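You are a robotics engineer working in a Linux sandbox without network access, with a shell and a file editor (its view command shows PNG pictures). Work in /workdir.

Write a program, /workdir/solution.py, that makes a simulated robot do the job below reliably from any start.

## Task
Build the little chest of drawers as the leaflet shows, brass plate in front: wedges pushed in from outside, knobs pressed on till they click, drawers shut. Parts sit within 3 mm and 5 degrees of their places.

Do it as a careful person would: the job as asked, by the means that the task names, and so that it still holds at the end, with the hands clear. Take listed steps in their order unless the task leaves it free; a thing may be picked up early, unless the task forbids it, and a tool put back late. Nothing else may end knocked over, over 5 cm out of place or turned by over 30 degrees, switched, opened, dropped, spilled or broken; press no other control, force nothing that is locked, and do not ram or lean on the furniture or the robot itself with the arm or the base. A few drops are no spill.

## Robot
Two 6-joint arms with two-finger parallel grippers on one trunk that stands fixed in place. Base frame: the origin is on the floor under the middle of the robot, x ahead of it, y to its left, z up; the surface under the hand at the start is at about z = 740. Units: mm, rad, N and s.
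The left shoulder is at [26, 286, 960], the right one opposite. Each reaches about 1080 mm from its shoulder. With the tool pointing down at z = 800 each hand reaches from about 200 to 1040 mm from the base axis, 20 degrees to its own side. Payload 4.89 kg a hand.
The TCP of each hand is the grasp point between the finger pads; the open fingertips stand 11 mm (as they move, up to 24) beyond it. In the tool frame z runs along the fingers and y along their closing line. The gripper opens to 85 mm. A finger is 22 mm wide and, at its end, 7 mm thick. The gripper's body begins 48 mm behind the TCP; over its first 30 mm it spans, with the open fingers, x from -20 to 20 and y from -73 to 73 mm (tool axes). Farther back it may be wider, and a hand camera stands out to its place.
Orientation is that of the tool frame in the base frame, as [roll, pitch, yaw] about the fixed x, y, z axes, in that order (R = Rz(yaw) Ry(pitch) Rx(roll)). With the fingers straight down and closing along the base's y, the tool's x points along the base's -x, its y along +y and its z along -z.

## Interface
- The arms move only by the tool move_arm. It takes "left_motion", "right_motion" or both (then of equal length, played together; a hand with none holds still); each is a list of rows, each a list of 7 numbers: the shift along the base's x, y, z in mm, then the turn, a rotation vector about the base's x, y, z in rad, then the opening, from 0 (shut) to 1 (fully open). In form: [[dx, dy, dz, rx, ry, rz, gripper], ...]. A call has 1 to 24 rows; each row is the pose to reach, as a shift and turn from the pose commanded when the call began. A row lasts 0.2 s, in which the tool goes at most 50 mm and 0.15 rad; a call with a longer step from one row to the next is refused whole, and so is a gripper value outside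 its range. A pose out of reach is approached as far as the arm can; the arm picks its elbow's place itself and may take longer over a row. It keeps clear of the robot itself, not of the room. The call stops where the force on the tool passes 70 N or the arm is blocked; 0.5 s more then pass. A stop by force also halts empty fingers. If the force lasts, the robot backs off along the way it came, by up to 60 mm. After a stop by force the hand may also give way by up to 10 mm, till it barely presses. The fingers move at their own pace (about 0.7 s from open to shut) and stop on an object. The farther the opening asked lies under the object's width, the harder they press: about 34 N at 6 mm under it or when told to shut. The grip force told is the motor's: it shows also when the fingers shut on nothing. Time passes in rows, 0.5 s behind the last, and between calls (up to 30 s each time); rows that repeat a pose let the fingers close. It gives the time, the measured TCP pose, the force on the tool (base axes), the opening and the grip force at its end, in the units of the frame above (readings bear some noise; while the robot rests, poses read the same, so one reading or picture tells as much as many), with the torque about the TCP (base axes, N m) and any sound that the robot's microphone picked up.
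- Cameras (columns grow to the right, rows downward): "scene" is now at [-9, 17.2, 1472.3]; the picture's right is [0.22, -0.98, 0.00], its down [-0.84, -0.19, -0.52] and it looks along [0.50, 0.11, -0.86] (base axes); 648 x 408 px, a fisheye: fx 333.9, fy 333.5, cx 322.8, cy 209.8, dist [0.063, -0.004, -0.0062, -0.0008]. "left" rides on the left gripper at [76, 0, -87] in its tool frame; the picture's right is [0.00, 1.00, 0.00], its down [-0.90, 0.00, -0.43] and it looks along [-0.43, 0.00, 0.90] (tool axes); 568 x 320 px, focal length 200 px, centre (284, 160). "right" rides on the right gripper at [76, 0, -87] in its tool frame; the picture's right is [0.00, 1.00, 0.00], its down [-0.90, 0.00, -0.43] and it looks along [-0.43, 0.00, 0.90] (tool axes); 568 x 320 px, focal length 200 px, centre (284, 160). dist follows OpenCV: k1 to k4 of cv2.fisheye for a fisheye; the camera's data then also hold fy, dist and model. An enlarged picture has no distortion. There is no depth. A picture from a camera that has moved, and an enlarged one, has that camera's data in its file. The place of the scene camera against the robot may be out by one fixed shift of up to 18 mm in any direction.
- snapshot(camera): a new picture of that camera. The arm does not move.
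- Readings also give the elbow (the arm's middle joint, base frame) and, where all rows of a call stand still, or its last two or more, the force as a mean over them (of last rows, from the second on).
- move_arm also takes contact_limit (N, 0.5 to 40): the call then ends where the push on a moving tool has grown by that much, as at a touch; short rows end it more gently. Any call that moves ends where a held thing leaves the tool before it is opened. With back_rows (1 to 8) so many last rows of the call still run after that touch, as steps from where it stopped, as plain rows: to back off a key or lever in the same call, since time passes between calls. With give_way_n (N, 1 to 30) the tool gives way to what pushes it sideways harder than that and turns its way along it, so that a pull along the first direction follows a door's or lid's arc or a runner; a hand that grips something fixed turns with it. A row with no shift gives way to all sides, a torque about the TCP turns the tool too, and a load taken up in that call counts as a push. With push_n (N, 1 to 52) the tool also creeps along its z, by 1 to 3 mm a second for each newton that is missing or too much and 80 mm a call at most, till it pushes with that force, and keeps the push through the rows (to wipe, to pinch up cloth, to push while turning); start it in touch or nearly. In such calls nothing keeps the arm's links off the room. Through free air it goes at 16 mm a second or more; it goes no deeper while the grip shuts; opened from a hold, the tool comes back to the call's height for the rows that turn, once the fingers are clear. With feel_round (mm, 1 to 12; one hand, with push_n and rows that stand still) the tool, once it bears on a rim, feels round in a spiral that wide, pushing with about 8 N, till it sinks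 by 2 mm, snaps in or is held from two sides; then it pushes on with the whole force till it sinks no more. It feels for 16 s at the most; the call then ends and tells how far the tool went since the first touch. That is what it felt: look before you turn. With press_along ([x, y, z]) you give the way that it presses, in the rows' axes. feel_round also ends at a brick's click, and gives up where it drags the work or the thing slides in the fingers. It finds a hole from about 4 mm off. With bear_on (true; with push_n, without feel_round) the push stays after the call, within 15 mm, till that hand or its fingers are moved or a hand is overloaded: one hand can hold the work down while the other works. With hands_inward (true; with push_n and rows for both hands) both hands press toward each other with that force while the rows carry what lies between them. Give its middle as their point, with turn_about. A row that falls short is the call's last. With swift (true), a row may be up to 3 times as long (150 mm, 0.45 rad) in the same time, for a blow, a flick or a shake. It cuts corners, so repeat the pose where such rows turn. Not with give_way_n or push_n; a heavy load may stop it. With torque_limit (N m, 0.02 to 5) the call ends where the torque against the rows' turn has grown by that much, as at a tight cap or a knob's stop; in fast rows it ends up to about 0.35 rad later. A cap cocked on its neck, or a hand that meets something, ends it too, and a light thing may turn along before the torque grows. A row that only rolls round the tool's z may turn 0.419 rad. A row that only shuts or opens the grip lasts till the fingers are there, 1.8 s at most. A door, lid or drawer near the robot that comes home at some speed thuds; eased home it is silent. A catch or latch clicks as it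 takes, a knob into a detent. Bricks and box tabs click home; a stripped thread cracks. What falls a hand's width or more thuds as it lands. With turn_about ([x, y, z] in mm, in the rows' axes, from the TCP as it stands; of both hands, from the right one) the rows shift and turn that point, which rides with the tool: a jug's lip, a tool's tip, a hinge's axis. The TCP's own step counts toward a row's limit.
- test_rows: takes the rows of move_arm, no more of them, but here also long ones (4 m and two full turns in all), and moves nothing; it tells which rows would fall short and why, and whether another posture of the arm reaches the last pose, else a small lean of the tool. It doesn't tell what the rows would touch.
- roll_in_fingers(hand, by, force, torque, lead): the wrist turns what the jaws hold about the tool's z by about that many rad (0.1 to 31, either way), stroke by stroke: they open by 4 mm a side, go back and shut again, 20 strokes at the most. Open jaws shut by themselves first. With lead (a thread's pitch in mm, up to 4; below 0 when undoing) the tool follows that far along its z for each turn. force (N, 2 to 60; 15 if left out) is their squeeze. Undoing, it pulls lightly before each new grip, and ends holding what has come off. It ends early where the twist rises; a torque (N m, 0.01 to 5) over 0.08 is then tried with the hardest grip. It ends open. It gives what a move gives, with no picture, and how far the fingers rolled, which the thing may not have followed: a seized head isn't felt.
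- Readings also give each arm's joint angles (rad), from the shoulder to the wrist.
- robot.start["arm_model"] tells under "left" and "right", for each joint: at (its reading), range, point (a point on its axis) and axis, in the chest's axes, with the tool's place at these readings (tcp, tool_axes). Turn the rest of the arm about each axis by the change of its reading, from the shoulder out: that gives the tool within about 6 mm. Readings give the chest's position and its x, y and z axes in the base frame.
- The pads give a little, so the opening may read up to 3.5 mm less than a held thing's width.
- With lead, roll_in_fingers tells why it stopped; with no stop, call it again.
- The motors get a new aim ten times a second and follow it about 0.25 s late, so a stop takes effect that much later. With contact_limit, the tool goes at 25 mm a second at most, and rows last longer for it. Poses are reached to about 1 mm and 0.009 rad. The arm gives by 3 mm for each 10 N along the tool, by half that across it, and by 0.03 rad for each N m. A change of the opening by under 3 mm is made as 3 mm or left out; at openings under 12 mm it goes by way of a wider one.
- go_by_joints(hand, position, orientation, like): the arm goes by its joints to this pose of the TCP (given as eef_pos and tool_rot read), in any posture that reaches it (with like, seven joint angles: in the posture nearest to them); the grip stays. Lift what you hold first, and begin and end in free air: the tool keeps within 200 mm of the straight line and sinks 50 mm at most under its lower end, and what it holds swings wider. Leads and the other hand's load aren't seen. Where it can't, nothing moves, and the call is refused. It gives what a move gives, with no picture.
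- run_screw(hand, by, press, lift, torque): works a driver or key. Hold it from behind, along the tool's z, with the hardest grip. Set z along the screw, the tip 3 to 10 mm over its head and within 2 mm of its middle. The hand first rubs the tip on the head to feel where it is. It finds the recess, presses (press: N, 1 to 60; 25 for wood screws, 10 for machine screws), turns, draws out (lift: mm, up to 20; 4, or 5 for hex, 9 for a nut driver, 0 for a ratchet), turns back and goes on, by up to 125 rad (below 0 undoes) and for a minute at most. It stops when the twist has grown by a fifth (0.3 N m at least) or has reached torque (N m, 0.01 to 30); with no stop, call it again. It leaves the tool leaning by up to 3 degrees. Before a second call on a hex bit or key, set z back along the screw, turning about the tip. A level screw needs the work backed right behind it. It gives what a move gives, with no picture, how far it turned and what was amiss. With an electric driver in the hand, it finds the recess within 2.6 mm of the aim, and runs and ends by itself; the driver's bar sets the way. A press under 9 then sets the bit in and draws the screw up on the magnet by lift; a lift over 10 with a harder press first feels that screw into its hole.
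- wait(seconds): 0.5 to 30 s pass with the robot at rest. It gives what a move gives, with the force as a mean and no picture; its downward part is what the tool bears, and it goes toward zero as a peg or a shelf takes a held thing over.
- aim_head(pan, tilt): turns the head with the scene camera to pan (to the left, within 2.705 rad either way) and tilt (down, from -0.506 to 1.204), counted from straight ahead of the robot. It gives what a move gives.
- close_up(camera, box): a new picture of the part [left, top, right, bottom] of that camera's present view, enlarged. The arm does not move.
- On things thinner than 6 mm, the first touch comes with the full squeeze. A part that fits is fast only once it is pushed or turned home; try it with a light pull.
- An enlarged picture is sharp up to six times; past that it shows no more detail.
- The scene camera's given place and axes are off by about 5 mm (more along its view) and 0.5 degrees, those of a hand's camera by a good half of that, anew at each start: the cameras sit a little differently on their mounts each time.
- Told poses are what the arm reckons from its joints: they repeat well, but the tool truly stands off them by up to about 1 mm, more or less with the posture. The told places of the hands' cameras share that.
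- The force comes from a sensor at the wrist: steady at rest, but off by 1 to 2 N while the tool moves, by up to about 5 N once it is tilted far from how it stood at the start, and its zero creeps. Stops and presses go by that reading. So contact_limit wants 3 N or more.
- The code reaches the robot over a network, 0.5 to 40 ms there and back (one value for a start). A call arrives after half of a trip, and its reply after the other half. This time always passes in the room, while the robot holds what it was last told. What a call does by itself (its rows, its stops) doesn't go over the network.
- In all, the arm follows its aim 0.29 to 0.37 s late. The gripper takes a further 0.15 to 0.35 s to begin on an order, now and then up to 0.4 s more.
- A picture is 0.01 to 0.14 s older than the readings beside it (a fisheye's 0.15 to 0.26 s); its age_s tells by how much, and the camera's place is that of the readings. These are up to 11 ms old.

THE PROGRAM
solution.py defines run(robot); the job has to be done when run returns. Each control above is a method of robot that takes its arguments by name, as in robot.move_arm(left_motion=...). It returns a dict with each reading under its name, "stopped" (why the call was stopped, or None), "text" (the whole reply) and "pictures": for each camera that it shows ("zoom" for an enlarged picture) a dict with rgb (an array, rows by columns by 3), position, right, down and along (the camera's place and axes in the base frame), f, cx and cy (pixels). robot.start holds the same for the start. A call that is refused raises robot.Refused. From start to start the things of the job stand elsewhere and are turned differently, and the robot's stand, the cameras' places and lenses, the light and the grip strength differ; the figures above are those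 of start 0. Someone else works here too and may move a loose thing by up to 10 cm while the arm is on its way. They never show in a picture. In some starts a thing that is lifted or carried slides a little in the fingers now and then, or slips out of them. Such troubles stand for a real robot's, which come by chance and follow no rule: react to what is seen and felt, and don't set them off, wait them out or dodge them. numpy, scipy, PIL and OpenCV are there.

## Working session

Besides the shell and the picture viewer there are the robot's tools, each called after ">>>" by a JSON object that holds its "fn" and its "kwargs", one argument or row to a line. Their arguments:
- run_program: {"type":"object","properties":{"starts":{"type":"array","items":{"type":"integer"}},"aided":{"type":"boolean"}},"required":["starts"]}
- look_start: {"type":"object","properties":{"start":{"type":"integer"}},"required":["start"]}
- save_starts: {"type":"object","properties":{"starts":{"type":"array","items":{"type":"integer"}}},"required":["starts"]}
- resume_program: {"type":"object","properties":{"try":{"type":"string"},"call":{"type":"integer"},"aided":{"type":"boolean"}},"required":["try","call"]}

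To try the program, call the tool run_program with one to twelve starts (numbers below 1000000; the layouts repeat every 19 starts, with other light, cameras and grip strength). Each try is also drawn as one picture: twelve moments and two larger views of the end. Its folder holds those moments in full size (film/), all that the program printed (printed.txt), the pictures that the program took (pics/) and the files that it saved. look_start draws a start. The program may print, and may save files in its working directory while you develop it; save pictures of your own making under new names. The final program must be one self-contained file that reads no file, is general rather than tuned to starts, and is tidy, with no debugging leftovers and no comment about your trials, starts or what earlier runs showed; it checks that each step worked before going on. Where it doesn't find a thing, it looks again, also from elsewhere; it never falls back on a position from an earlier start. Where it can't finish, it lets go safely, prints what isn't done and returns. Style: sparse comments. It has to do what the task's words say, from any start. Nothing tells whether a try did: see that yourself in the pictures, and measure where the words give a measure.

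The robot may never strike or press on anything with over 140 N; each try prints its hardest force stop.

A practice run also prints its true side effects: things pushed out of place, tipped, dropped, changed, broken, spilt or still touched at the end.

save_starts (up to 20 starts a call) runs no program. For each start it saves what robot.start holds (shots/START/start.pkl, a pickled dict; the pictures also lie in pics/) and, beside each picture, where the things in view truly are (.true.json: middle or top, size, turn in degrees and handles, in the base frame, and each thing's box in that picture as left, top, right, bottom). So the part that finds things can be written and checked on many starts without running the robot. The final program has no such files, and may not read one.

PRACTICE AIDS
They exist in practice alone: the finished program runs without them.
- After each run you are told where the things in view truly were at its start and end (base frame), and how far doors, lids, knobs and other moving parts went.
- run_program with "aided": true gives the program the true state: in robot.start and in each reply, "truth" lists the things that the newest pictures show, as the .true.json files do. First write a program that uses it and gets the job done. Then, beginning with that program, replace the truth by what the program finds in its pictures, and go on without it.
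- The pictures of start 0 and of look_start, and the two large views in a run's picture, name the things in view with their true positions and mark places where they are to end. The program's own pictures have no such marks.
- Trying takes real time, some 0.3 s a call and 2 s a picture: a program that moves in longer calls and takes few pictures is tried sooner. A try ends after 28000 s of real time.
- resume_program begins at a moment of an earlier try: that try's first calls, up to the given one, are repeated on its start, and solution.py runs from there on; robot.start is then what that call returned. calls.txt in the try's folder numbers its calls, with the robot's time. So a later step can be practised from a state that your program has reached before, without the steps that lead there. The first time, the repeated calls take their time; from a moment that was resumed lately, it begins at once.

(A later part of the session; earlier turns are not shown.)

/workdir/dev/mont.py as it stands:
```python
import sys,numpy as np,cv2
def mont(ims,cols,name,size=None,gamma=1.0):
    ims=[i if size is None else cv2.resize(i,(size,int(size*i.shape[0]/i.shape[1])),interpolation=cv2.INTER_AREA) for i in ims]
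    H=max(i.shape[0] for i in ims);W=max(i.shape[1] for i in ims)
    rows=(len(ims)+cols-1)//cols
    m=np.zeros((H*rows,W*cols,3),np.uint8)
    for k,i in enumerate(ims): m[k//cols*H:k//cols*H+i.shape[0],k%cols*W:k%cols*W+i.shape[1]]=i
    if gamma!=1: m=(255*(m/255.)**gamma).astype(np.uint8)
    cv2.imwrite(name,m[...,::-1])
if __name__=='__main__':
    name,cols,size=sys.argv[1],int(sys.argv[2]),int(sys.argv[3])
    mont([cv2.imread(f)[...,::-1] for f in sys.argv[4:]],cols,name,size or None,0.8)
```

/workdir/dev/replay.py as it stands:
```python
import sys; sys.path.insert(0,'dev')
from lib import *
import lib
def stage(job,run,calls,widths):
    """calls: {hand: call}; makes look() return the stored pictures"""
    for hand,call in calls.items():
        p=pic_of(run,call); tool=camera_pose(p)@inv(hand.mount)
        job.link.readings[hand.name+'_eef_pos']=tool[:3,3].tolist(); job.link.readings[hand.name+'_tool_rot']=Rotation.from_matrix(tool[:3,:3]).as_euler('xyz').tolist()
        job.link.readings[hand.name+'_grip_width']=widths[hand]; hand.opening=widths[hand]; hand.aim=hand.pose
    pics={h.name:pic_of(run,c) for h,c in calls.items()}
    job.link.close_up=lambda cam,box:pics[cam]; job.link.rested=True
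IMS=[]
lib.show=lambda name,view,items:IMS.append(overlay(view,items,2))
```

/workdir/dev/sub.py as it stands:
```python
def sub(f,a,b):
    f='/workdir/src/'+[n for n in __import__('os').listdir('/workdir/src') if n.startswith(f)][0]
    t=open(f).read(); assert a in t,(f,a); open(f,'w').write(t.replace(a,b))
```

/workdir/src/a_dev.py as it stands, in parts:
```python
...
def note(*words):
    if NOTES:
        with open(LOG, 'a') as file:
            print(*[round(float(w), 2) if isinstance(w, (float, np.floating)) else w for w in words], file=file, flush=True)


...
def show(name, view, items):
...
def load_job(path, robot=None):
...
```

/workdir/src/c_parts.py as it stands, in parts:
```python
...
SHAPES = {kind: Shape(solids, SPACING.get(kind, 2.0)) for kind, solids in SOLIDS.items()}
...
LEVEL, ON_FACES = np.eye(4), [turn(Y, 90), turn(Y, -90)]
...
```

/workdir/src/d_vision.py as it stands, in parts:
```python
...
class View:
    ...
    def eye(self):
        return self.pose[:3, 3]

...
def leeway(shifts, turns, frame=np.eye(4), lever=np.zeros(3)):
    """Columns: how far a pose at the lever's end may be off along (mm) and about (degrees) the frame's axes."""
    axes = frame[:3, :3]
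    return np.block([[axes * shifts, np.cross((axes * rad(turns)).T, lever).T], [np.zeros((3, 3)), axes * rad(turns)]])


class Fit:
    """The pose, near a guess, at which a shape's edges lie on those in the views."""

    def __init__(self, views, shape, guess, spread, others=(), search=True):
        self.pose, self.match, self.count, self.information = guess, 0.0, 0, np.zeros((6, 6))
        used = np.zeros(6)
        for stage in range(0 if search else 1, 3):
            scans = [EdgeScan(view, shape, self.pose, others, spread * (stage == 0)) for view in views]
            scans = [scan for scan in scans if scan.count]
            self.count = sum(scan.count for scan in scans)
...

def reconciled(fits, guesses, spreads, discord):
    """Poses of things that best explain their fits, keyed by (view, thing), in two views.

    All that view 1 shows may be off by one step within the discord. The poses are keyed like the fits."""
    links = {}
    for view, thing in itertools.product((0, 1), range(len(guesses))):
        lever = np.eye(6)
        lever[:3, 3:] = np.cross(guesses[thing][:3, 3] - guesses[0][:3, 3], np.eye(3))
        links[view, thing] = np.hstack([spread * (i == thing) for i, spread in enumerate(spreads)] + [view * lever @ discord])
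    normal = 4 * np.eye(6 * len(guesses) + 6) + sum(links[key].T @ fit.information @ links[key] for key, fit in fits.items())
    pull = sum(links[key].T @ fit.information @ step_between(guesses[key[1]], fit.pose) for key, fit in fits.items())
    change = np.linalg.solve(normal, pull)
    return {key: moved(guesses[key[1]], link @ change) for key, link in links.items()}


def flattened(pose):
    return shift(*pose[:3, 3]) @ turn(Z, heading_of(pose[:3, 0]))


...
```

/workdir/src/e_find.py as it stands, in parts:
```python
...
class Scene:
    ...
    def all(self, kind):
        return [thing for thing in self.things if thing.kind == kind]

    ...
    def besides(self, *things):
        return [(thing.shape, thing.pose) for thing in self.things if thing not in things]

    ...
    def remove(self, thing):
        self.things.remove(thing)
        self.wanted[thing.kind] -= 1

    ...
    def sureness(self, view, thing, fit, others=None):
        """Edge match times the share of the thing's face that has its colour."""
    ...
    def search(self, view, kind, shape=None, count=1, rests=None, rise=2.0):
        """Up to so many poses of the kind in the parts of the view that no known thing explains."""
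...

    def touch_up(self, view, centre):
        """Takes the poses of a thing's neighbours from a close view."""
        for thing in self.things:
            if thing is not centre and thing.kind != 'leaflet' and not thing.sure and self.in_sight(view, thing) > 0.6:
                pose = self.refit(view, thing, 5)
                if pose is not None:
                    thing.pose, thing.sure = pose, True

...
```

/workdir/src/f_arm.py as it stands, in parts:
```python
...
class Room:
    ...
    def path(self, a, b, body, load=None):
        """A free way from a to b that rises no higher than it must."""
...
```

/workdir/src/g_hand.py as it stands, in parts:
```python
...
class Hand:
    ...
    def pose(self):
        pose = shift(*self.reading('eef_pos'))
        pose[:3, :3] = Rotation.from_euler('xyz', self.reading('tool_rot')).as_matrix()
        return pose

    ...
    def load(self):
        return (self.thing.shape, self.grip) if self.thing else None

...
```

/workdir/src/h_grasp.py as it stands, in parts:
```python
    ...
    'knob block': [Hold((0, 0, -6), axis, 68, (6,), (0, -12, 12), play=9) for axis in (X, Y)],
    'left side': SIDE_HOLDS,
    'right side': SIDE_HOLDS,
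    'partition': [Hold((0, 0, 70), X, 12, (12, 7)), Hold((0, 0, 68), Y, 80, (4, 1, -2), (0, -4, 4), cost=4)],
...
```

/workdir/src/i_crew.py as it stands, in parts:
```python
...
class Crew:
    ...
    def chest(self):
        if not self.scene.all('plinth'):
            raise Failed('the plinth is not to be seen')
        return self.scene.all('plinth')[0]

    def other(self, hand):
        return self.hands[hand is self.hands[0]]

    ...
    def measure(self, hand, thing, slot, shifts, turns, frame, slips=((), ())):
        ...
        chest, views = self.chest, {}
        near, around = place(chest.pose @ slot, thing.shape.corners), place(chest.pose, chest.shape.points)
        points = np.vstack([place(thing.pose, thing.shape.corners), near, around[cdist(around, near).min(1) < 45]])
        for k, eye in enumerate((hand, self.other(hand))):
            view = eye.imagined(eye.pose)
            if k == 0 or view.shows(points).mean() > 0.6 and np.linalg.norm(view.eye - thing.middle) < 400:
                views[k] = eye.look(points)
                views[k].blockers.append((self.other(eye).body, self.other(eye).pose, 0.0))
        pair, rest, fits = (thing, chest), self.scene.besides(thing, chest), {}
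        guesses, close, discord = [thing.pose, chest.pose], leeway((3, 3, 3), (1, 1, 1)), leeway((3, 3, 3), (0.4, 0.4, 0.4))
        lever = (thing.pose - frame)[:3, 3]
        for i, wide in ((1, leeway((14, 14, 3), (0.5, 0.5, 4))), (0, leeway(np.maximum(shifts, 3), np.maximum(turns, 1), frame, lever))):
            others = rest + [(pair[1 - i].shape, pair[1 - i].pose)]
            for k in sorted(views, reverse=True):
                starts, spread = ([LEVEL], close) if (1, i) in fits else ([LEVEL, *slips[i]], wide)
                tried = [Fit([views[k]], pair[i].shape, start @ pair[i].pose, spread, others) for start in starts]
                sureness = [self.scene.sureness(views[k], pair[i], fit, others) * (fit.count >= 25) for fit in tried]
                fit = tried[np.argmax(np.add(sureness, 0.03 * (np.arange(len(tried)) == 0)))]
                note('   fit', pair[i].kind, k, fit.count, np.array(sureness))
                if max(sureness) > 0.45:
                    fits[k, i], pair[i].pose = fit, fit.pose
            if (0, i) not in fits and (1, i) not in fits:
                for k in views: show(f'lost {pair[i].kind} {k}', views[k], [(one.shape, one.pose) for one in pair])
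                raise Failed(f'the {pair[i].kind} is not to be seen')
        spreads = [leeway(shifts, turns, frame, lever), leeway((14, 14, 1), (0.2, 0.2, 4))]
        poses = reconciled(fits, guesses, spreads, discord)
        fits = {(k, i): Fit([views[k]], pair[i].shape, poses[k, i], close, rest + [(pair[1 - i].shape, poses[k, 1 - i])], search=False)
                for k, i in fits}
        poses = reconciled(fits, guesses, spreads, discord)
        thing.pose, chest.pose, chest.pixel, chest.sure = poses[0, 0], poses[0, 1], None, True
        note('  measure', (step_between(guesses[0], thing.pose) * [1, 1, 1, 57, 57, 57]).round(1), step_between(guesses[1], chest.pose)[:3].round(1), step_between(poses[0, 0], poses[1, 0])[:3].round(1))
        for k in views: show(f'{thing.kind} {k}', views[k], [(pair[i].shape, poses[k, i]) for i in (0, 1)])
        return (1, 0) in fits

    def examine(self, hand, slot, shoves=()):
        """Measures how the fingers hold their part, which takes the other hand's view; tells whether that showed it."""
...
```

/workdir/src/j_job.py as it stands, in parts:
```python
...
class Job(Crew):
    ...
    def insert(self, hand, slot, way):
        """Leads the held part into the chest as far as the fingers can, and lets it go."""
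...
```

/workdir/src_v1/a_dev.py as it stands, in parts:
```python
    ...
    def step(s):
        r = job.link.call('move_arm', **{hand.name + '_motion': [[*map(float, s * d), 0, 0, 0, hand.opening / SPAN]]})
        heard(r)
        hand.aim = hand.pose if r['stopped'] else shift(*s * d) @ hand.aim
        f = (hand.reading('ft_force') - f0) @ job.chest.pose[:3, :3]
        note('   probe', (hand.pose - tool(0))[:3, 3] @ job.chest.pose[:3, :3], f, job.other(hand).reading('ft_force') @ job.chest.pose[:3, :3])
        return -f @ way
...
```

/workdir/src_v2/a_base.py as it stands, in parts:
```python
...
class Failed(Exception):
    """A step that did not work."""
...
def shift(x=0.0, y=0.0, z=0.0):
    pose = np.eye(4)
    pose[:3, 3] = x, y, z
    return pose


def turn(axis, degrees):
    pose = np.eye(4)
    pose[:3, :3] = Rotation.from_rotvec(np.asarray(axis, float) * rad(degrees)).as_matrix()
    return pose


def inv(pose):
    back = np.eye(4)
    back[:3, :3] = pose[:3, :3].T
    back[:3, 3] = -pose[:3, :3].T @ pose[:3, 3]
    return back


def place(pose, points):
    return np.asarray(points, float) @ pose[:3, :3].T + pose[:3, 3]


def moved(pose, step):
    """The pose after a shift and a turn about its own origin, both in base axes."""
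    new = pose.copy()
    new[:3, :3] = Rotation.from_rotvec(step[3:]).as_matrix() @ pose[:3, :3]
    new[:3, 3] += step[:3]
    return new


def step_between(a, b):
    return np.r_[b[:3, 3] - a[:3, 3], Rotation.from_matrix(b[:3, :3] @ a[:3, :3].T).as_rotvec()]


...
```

View /workdir/pics/m.png

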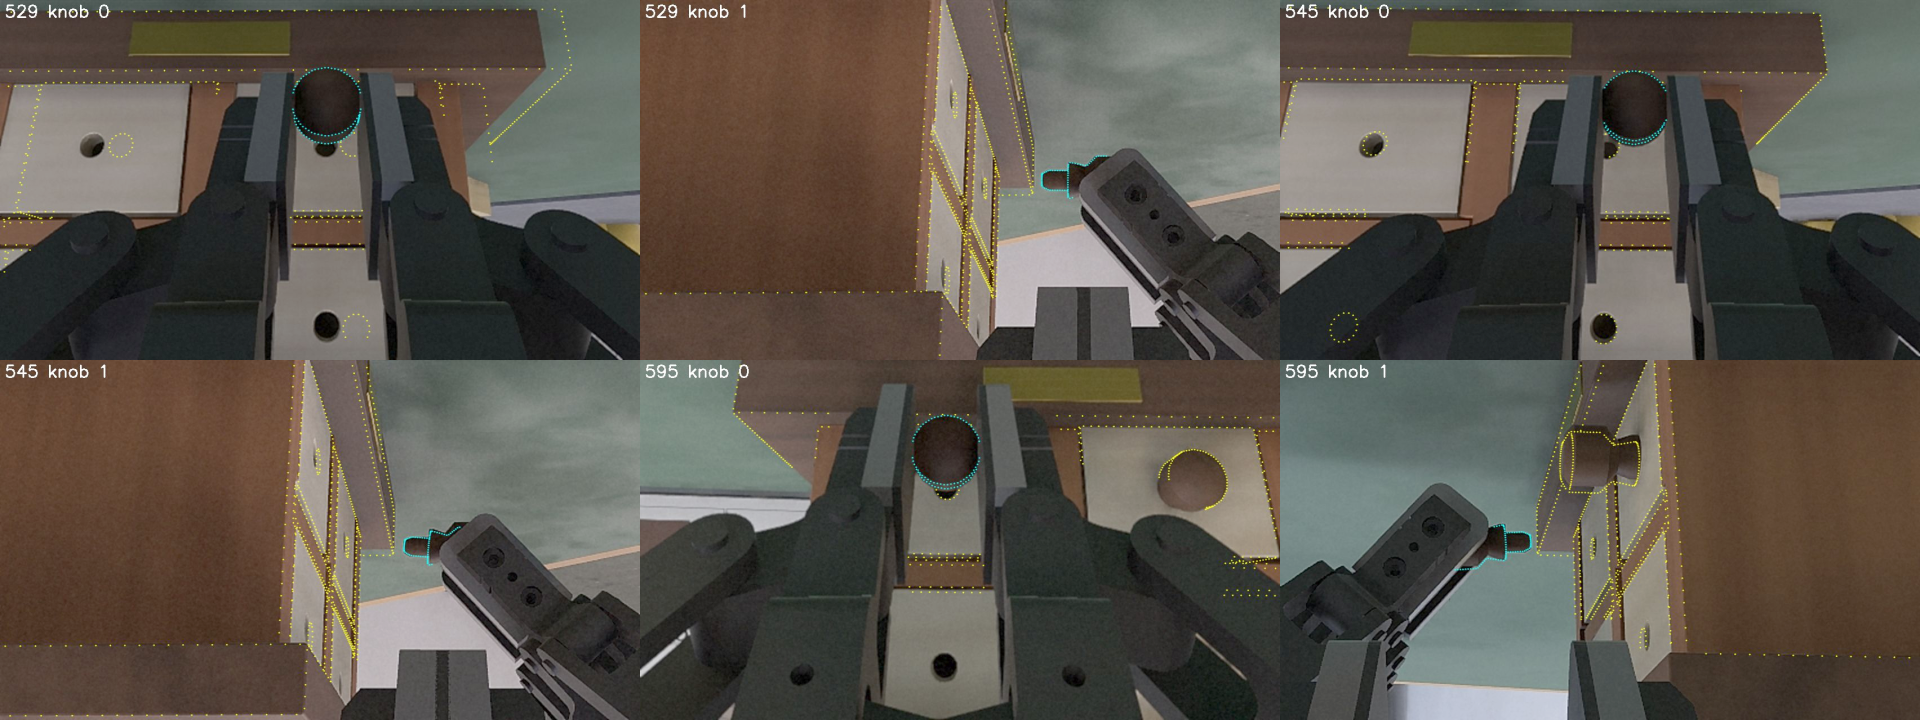

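```bash
cd /workdir; cat > dev/t29.py <<'EOF'
import sys; sys.path.insert(0,'dev')
from lib import *
import re
rows=collections.defaultdict(list)
for run in sorted(glob.glob('runs/020_*')):
    files=[f for f in sorted(glob.glob(run+'/seen/*_0.pkl')) if 'lost' not in f]
    true=None; k=0
    for line in open(run+'/log.txt'):
        m=re.match(r' +TRUE \[(.*?)\] (\S+)',line)
        if m: true=shift(*eval(m[1]))@turn(Z,float(m[2]))@shift(z=9)
        if line.startswith('  measure'):
            f=files[k]; k+=1; kind=os.path.basename(f)[5:-6]
            if not os.path.exists(f[:-5]+'1.pkl'): continue
            out=[]
            for v in (0,1):
                vp,poses=pickle.load(open(f[:-5]+f'{v}.pkl','rb'))
                out+=list(step_between(LEVEL,inv(true)@poses[1])*[1,1,1,57,57,57])
            rel=inv(true)@vp
            rows[kind].append(out)
            if kind=='knob' and abs(out[0]-out[6])>2.4: print(run[-2:],os.path.basename(f)[:4],np.array(out).round(1),rel[:3,3].round())
for kind,r in rows.items():
    r=np.array(r); print(kind,len(r),'rms',np.sqrt((r**2).mean(0)).round(1))
EOF
timeout 300 python3 dev/t29.py
```

```text
58 0609 [-0.4  0.2  0.3  0.1  0.3 -0.5  2.7  1.1 -0.4  0.1  0.1 -0.7] [-257. -109.  122.]
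59 0550 [ 0.1  0.9  0.2  0.1 -0.  -0.3  4.  -0.   1.8 -0.1 -0.5 -0.3] [253. -93. 118.]
60 0582 [-1.   1.1  0.2  0.1 -0.1 -0.9  2.5  2.5 -0.7  0.  -0.7 -2. ] [261. -53. 120.]
60 0697 [-0.8  0.8  0.5  0.2  0.   0.3  2.1  0.8  0.2  0.2 -0.1 -0.6] [251. -49. 139.]
62 0685 [-0.1  1.2  0.   0.3 -0.  -0.2  2.6  1.8 -0.5  0.3 -0.1  0.2] [-256. -105.  164.]
64 0547 [ 0.1  0.  -0.4 -0.1  0.1 -0.5 -2.3  0.4  0.7 -0.   0.2 -0.3] [-316.  -14.  120.]
64 0563 [-2.8  1.2  1.  -0.1  0.2 -0.1 -6.2 -0.2  3.  -0.2  0.3 -0.1] [-319.  -85.  119.]
64 0581 [ 0.5  1.   0.3 -0.   0.4 -0.4 -2.4  0.3  1.3 -0.   0.1 -0.2] [-257. -111.  120.]
64 0599 [ 0.4  1.2  0.2 -0.1  0.3 -0.5  3.4  1.3 -0.2 -0.   0.1 -0.3] [-256.  -85.  117.]
66 0552 [-1.1  1.3 -0.4 -0.  -0.  -0.   2.2  0.3  0.9 -0.2 -0.1 -0.1] [ 254. -127.  122.]
67 0543 [-0.3  1.7 -0.4 -0.1  0.1  0.3 -4.3  0.5 -0.1 -0.   0.4  0.4] [256. -80. 122.]
67 0545 [-0.3  1.8 -0.5 -0.2  0.2  0.3 -4.8  0.5 -0.2 -0.1  0.3  0.4] [256. -80. 122.]
68 0575 [ 1.1  0.2  0.1  0.  -0.1  0.2 -1.8  1.1 -0.5  0.1 -0.1  0.6] [ 250. -132.  125.]
68 0593 [ 0.6  0.2  0.2 -0.   0.1  0.1  4.2  1.2  0.5  0.2 -0.3 -0. ] [-260.  -97.  122.]
68 0595 [ 0.6  0.1  0.2 -0.   0.2  0.1  4.5  1.3  0.4  0.2 -0.3 -0.1] [-260.  -97.  122.]
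68 0609 [ 0.4  1.   0.1 -0.   0.1  0.2  3.4  2.2  0.8  0.3 -0.2  0. ] [-261.  -98.  123.]
68 0736 [ 1.1  1.1  0.7  0.2 -0.1 -0.4 -2.   2.6 -0.4  0.5  0.2 -0. ] [ 251. -134.  173.]
left_side 24 rms [0.6 0.4 0.3 0.1 0.1 0.3 0.5 0.5 0.4 0.1 0.1 0.3]
right_side 27 rms [0.6 0.4 0.2 0.1 0.1 0.4 0.6 0.6 0.3 0.1 0.1 0.4]
partition 26 rms [0.6 0.4 0.4 0.1 0.1 0.3 0.6 0.6 0.4 0.1 0.1 0.3]
back 45 rms [0.6 0.5 0.5 0.1 0.1 0.3 0.7 0.8 0.4 0.1 0.1 0.3]
cover 22 rms [0.5 0.5 0.3 0.1 0.1 0.3 0.6 0.8 0.5 0.1 0.2 0.3]
wedge 88 rms [0.7 0.6 0.3 0.1 0.1 0.4 0.7 0.7 0.4 0.2 0.1 0.3]
shelf 97 rms [0.5 0.6 0.3 0.1 0.1 0.4 0.9 0.7 0.4 0.1 0.2 0.3]
drawer 158 rms [0.6 0.6 0.3 0.2 0.1 0.4 0.8 0.7 0.4 0.2 0.1 0.4]
knob 102 rms [1.4 1.2 0.6 0.2 0.2 0.5 2.2 1.3 0.7 0.3 0.2 0.7]
```

```bash
cd /workdir; for s in 58 59 60 62 63 64 66 67 68 69 75; do echo $s $(awk '/^== .*knob/{f=1} f' runs/020_start$s/log.txt | awk '/^== /{printf "| "} /^take/{printf "%s%s ",substr($3,1,1),$4} /entered/{printf "e%s%s ",$2,substr($3,1,1)} /HEARD/{printf "%s ",$4} /sits/{gsub(/[][]/," "); printf "(%.1f %.1f %.1f) ",$2,$3,$4} /SETBACK/{printf "X "} /pushed/{printf "push "}' | cut -c1-330); done; grep -v '^   fit plinth' runs/020_start66/log.txt | sed 's/TRUE.*small [^d]*/TRUE ../' | uniq | grep -B16 -A14 -m1 'SETBACK' | cut -c1-170
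```

```text
58 | r2.32 e0T snap (0.2 0.9 -0.2) | r2.37 e0T snap (-0.3 0.9 -0.3) | r2.44 e0T snap (0.2 0.1 -0.9) | r2.3 e0T snap (-0.2 1.2 -0.7)
59 | r2.33 e0T snap (-0.0 0.7 -0.2) | r2.33 e0T snap (-0.2 0.4 -0.1) | r2.37 e0T snap (0.1 1.0 -0.8) | r2.34 e0F e1T snap (-0.2 0.8 -0.9)
60 | r2.32 e0T snap (0.1 -1.4 0.9) | r2.39 e0F e1T snap (-0.3 -0.9 0.5) | r2.4 e0T snap (0.4 0.5 -0.8) | r2.47 e0T snap (0.2 1.0 -0.8)
62 | r2.19 e0T snap (0.0 1.1 0.1) | r2.24 e0T snap (-0.5 0.4 0.1) | r2.34 e0T snap (-0.0 0.6 -0.9) | r2.38 e0T snap (-0.4 0.2 -0.7)
63 | r2.35 e0T snap (-0.3 0.6 0.1) | r2.37 e0F e1T snap (-0.3 -0.1 -0.2) | r2.38 e0T snap (-0.3 0.8 -1.0) | r2.39 e0F e1T snap (-0.6 0.7 -1.0)
64 | r2.45 e0T snap (2.5 1.3 -1.5) | r2.38 e0T snap (-0.7 0.5 -0.8) | r2.47 e0T snap (-0.4 11.5 -3.9) X | (-0.1 0.6 -0.6) push (-0.1 0.7 -0.6) | r2.47 e0T snap (0.0 11.5 -1.0) X | (-0.4 0.4 -0.7) push (-0.3 0.5 -0.7)
66 | r2.27 e0T snap (-0.4 1.2 -0.1) | r2.31 e0T snap (-6.4 -0.5 0.2) X | (-0.4 1.1 -0.3) push (-0.7 0.9 -0.2) | r2.38 e0T snap (0.3 0.3 -0.9) | r2.41 e0F e1T snap (0.2 0.5 -0.7)
67 | l4.17 e0F e1T X | r2.31 e0T snap (0.1 1.2 0.1) | r2.33 e0F e1T snap (-0.7 -1.3 0.9) | r2.39 e0T snap (-0.1 -0.5 -0.7) | X | X | X | X | X | X | X | X
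68 | l2.21 e0T snap (0.3 0.9 0.0) | r2.42 e0F e1T X | l2.46 e0T snap (0.2 1.0 -0.2) | l2.59 e0T snap (1.1 0.6 -0.8) | X | X | X | X | X | X | X | X
69 | l4.09 e0T snap (0.6 -1.6 0.7) | r2.5 e0T snap (-0.0 0.9 0.1) | r2.43 X | r2.45 e0F e1T X | l8.08 l7.14 X | l6.67 X | l7.13 X | l6.67 X | l7.13 X | l6.67 X
75 | r3.81 X | r3.8 e0T snap (-0.6 0.8 0.0) | r2.31 e0T snap (-0.2 -1.2 0.5) | r2.48 e0T snap (-0.2 0.8 -0.7) | r2.59 e0T snap (-0.8 0.5 -0.7)
  watch 1 [0.2]
      TRUE ..drawer[-33.1, -49.7, 18.0]
   fit knob 1 80 [0.46 0.81 0.35 0.32 0.01 0.39]
   fit knob 0 71 [0.85]
  measure [ 0.9  0.  -2.  -0.2  0.4 -0. ] [-0.2 -0.5  0.9] [-0.5  1.3 -0.1]
  steady [ 0.62  0.09 -1.27] [-8.6  1.  31.6] 0.0
   feel [0.18 0.3  0.17] [-0.9 -1.8 -1. ]
  entered 0 True 0.0 [-0.19  0.28  0.17] [-0.9 -1.8 -1. ]
  HEARD 580 heard: snap
   press 2.07
  watch 5 [0.16 0.28 0.34]
      TRUE ..drawer[-33.1, -49.7, 18.0]
   fit knob 1 120 [0.82]
   fit knob 0 130 [0.8]
  measure [-0.1 -0.1 -0.4 -0.2  0.4 -0.1] [ 4.  -5.3 -0.6] [ 1.6 -1.5 -1.1]
  sits [-6.4  -0.48  0.23 -0.29 -0.01 -0.4 ]
SETBACK at call 587 Failed the knob does not sit in its place | seat:2047 < mount:2094
      TRUE ..drawer[-33.1, -49.7, 18.0]
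missing {} gone []
      TRUE ..drawer[-33.1, -49.7, 18.0]
  inspect knob 0.03 174 [-4.12 -3.35 -0.05 -0.    0.    1.56]
      TRUE ..drawer[-33.1, -49.7, 18.0]
  in chest knob [0.63]
== call 602 clock 1138.2 real 2056 cpu 188: knob
  watch 2 [0.57 0.59]
      TRUE ..drawer[-33.1, -49.7, 18.0]
   fit knob 1 108 [0.71]
   fit knob 0 118 [0.69]
  measure [-0.  -0.3 -0.1 -0.   0.1 -0.1] [-0.4 -0.7  0.1] [ 0.2  2.  -0.1]
  sits [-0.44  1.07 -0.3   0.04 -0.03 -0.02]
  steady [ 0.61 -0.14 -0.02] [-4.3 -3.  31.6] 20.0
```

```bash
cd /workdir; cat > dev/cases.py <<'EOF'
import sys; sys.path.insert(0,'dev')
from replay import *
import re
def arr(s): return np.array(s.split(),float)
def cases(pattern):
    for run in sorted(glob.glob('runs/'+pattern)):
        files=[f for f in sorted(glob.glob(run+'/seen/*_0.pkl')) if 'lost' not in f]
        true=None; k=0; state=None; hand=None; released=False; nth=0
        for line in open(run+'/log.txt'):
            m=re.match(r'== call (\d+)',line)
            if m: state=int(m[1]); hand=None; moved_=0; nth=0
            m=re.match(r'take (.*) (left|right) ',line)
            if m: hand=m[2]; moved_=moved_+1 if state else 0; src=arr(re.search(r'\[(.*)\]',line)[1])
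            m=re.match(r' +TRUE \[(.*?)\] (\S+)(.*)',line)
            if m: true=shift(*eval(m[1]))@turn(Z,float(m[2]))@shift(z=9); parts=[(n.strip(),np.array(eval(p))) for n,p in re.findall(r'([a-z ]+)(\[.*?\])',m[3])]
            if line.startswith('  pushed') or line.startswith('  sits'): hand=None
            if line.startswith('  measure'):
                f=files[k]; k+=1; kind=os.path.basename(f)[5:-6].replace('_',' '); call=int(os.path.basename(f)[:4]); nth+=1
                if hand and os.path.exists(f[:-5]+'1.pkl'):
                    steps=[arr(s) for s in re.findall(r'\[(.*?)\]',line)]
                    _,(part,chest)=pickle.load(open(f,'rb'))
                    yield dict(run=run[5:],state=state,hand=hand,kind=kind,call=call,nth=nth,src=src,true=true,parts=parts,part=part,chest=chest,
                               part0=moved(part,-steps[0]/[1,1,1,57,57,57]),chest0=shift(*-steps[1])@chest)
def staged(c):
    job=load_job(f"runs/{c['run']}/state{c['state']}.pkl")
    hand=job.hands[c['hand']=='right']; helper=job.other(hand)
    th=min(job.scene.all(c['kind']),key=lambda t:np.linalg.norm(t.pose[:3,3]-c['src'])); job.scene.remove(th)
    w={'knob':14.8,'wedge':14,'shelf':58.3,'drawer':50.9,'back':6,'cover':16}.get(c['kind'],12)
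    stage(job,c['run'],{hand:c['call']-1,helper:c['call']},{hand:w,helper:helper.width})
    hand.thing=th; hand.grip=inv(hand.pose)@c['part0']; job.chest.pose=c['chest0']
    return job,hand,th
def error(c,part,chest):
    mid=place(inv(chest)@part,SHAPES[c['kind']].middle)
    name={'knob':'drawer','drawer':'small','wedge':'tusk w','left side':'left s','right side':'right','partition':'partit','back':'backbo'}.get(c['kind'],c['kind'])
    es=[mid-p for n,p in c['parts'] if n==name]
    e=min(es,key=np.linalg.norm) if es else None
    return e if e is not None and np.linalg.norm(e)<14 else np.full(3,np.nan)
EOF
cat > dev/t30.py <<'EOF'
from cases import *
cs=[c for c in cases('020_*') if c['nth']==1 or c['kind']=='knob' and np.linalg.norm((inv(c['chest'])@c['part'])[1,3]+46)>15]
pickle.dump(cs,open('data/cases020.pkl','wb'))
by=collections.defaultdict(list)
for c in cs: by[c['kind']].append(error(c,c['part'],c['chest']))
for k,e in by.items():
    e=np.array(e); print(k,len(e),np.isfinite(e[:,0]).sum(),'mean',np.nanmean(e,0),'sd',np.nanstd(e,0),'max',np.nanmax(np.abs(e),0))
EOF
timeout 400 python3 dev/t30.py
```

```text
left side 12 12 mean [ 0.08 -0.1  -0.03] sd [0.35 0.44 0.26] max [0.81 0.84 0.48]
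right side 12 12 mean [-0.09 -0.43  0.11] sd [0.37 0.52 0.34] max [0.81 1.44 0.8 ]
partition 12 12 mean [-0.13 -0.21 -0.04] sd [0.43 0.43 0.27] max [0.88 0.8  0.68]
back 12 12 mean [0.32 0.12 0.06] sd [0.58 0.38 0.64] max [1.53 0.72 1.32]
cover 11 11 mean [-0.07  0.3   0.38] sd [0.46 0.53 0.3 ] max [0.77 1.14 0.83]
wedge 22 8 mean [0.15 0.4  0.06] sd [0.62 0.76 0.28] max [1.08 1.3  0.44]
shelf 22 21 mean [ 0.31 -0.37  0.5 ] sd [0.79 0.44 0.38] max [1.58 1.02 1.52]
drawer 44 0 mean [nan nan nan] sd [nan nan nan] max [nan nan nan]
knob 56 25 mean [ 0.42 -0.91  0.37] sd [1.61 0.94 0.55] max [7.14 3.4  1.15]/workdir/dev/t30.py:7: RuntimeWarning: Mean of empty slice
  e=np.array(e); print(k,len(e),np.isfinite(e[:,0]).sum(),'mean',np.nanmean(e,0),'sd',np.nanstd(e,0),'max',np.nanmax(np.abs(e),0))
numpy/lib/_nanfunctions_impl.py:2015: RuntimeWarning: Degrees of freedom <= 0 for slice.
  var = nanvar(a, axis=axis, dtype=dtype, out=out, ddof=ddof,
/workdir/dev/t30.py:7: RuntimeWarning: All-NaN slice encountered
  e=np.array(e); print(k,len(e),np.isfinite(e[:,0]).sum(),'mean',np.nanmean(e,0),'sd',np.nanstd(e,0),'max',np.nanmax(np.abs(e),0))
```

```bash
cd /workdir; cat > /tmp/e3.py <<'EOF'
import sys,re; sys.path.insert(0,'dev')
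from sub import sub
t=open('src/i_crew.py').read()
a=t.index("        pair, rest, fits = (thing, chest)"); b=t.index("        thing.pose, chest.pose, chest.pixel")
t=t[:a]+'''        pair, rest, fits = (thing, chest), self.scene.besides(thing, chest), {}
        guesses, lever = [thing.pose, chest.pose], (thing.pose - frame)[:3, 3]
        wide = leeway(np.maximum(shifts, 3), np.maximum(turns, 1), frame, lever), leeway((14, 14, 3), (0.5, 0.5, 4))
        for i in (1, 0):
            found = self.scene.pinpoint(views, pair[i], rest + [(pair[1 - i].shape, pair[1 - i].pose)], slips[i], wide[i])
            if not found:
                for k in views: show(f'lost {pair[i].kind} {k}', views[k], [(one.shape, one.pose) for one in pair])
                raise Failed(f'the {pair[i].kind} is not to be seen')
            for k, fit in found.items():
                fits[k, i], pair[i].pose = fit, fit.pose
        spreads = [leeway(shifts, turns, frame, lever), leeway((14, 14, 1), (0.2, 0.2, 4))]
        poses = reconciled(views, fits, guesses, spreads)
        fits = {(k, i): Fit([views[k]], pair[i].shape, poses[k, i], CLOSE, rest + [(pair[1 - i].shape, poses[k, 1 - i])], search=False)
                for k, i in fits}
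        poses = reconciled(views, fits, guesses, spreads)
'''+t[b:]
open('src/i_crew.py','w').write(t)
sub('e_','''    def touch_up(self, view, centre):''','''    def pinpoint(self, views, thing, others, slips, spread):
        """The thing's fits in those of the views that show it, round the pose that all of them bear out best."""
        def merit(k, fit):
            return self.sureness(views[k], thing, fit, others) * (fit.count >= 25)

        guesses = [thing.pose]
        for k in views:
            fits = [Fit([views[k]], thing.shape, slip @ thing.pose, spread, others) for slip in (LEVEL, *slips)]
            guesses.append(max(fits, key=functools.partial(merit, k)).pose)
        trials = [{k: Fit([views[k]], thing.shape, guess, CLOSE, others) for k in views} for guess in guesses]
        note('   fit', thing.kind, *[np.array([merit(*one) for one in fits.items()]) for fits in trials])
        best = max(trials, key=lambda fits: sum(itertools.starmap(merit, fits.items())))
        return {k: fit for k, fit in best.items() if merit(k, fit) > 0.45}

    def touch_up(self, view, centre):''')
t=open('src/d_vision.py').read()
a=t.index("def reconciled("); b=t.index("def flattened")
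t=t[:a]+'''TUNE = dict(discord=1.6, turn=0.4, part=9.0, chest=0.6)


def reconciled(views, fits, guesses, spreads):
    """Poses of a part and of the chest that best explain their fits, keyed like these by (view, thing).

    All that view 1 shows may be off by one small step. The chest counts less, since its parts have play."""
    links, discord = {}, leeway((TUNE['discord'],) * 3, (TUNE['turn'],) * 3)
    for view, thing in itertools.product((0, 1), repeat=2):
        lever = np.eye(6)
        lever[:3, 3:] = np.cross(guesses[thing][:3, 3] - guesses[0][:3, 3], np.eye(3))
        links[view, thing] = np.hstack([spread * (i == thing) for i, spread in enumerate(spreads)] + [view * lever @ discord])
    normal, pull = 4 * np.eye(18), np.zeros(18)
    for (view, thing), fit in fits.items():
        weight = links[view, thing].T @ fit.information * views[view].pixel_size(guesses[0][:3, 3]) ** 2 * (TUNE['part'], TUNE['chest'])[thing]
        normal += weight @ links[view, thing]
        pull += weight @ step_between(guesses[thing], fit.pose)
    change = np.linalg.solve(normal, pull)
    return {key: moved(guesses[key[1]], link @ change) for key, link in links.items()}


'''+t[b:]
t=t.replace('''class Fit:
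    """The pose''','''CLOSE = leeway((2.5, 2.5, 2.5), (1, 1, 1))


class Fit:
    """The pose''')
open('src/d_vision.py','w').write(t)
EOF
python3 /tmp/e3.py; cat > dev/t31.py <<'EOF'
from cases import *
lib.NOTES=False; lib.show=lambda *a:None
cs=pickle.load(open('data/cases020.pkl','rb')); part=int(sys.argv[1])
cs=[c for c in cs if c['kind']!='drawer'][part::2]
real=lib.reconciled; out=[]
class V:
    def __init__(s,p): s.p=p
    def pixel_size(s,_): return s.p
for c in cs:
    job,hand,th=staged(c); rec=[]
    def spy(views,fits,guesses,spreads):
        rec.append(({k:v.pixel_size(guesses[0][:3,3]) for k,v in views.items()},{k:(f.pose,f.information) for k,f in fits.items()},guesses,spreads)); return real(views,fits,guesses,spreads)
    lib.reconciled=spy
    try: seen=job.examine(hand,job.steps[0][1])
    except Failed as e: print(c['run'],c['call'],e); continue
    out.append((c,rec[-1],seen,th.pose,job.chest.pose))
pickle.dump(out,open(f'data/rec{part}.pkl','wb'))
EOF
(timeout 570 python3 dev/t31.py 0 & timeout 570 python3 dev/t31.py 1; wait); ls -la data/rec*
```

```text
-rw-r--r-- 1 agent agent 371154 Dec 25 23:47 data/rec0.pkl
-rw-r--r-- 1 agent agent 365104 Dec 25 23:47 data/rec1.pkl
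```

```bash
cd /workdir; ls; ls src dev runs | head -150; wc -l src/*
```

```text
data
dev
pics
runs
shots
solution.py
src
src_v1
src_v2
start0
dev:
build.py
cases.py
fake.py
lg.sh
lib.py
mini.py
mont.py
off_left0.pkl
off_right0.pkl
ortho.py
replay.py
sub.py
t1.py
t10.py
t11.py
t12.py
t13.py
t14.py
t15.py
t16.py
t17.py
t18.py
t19.py
t2.py
t20.py
t21.py
t22.py
t23.py
t24.py
t25.py
t26.py
t27.py
t28.py
t29.py
t3.py
t30.py
t31.py
t4.py
t5.py
t6.py
t7.py
t8.py
t9.py
truth.py

runs:
002_start3
003_start3
004_start0
005_start0
006_start0
006_start1
006_start2
006_start3
006_start4
006_start5
006_start6
006_start7
006_start8
006_start9
007_start10
007_start11
007_start12
007_start13
007_start14
007_start15
007_start16
007_start17
007_start18
008_start3
009_start13
009_start8
010_start13
010_start8
011_start13
011_start8
012_start13
012_start8
013_start13
014_start13
015_start13
016_start13
017_start10
017_start8
018_start32
018_start35
019_start38
019_start42
019_start46
019_start54
020_start58
020_start59
020_start60
020_start62
020_start63
020_start64
020_start66
020_start67
020_start68
020_start69
020_start71
020_start75

src:
a_base.py
a_dev.py
b_shapes.py
c_parts.py
d_vision.py
e_find.py
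f_arm.py
g_hand.py
h_grasp.py
i_crew.py
j_job.py
    87 src/a_base.py
   103 src/a_dev.py
   138 src/b_shapes.py
    81 src/c_parts.py
   228 src/d_vision.py
   302 src/e_find.py
   166 src/f_arm.py
   198 src/g_hand.py
   168 src/h_grasp.py
   450 src/i_crew.py
   267 src/j_job.py
  2188 total
```

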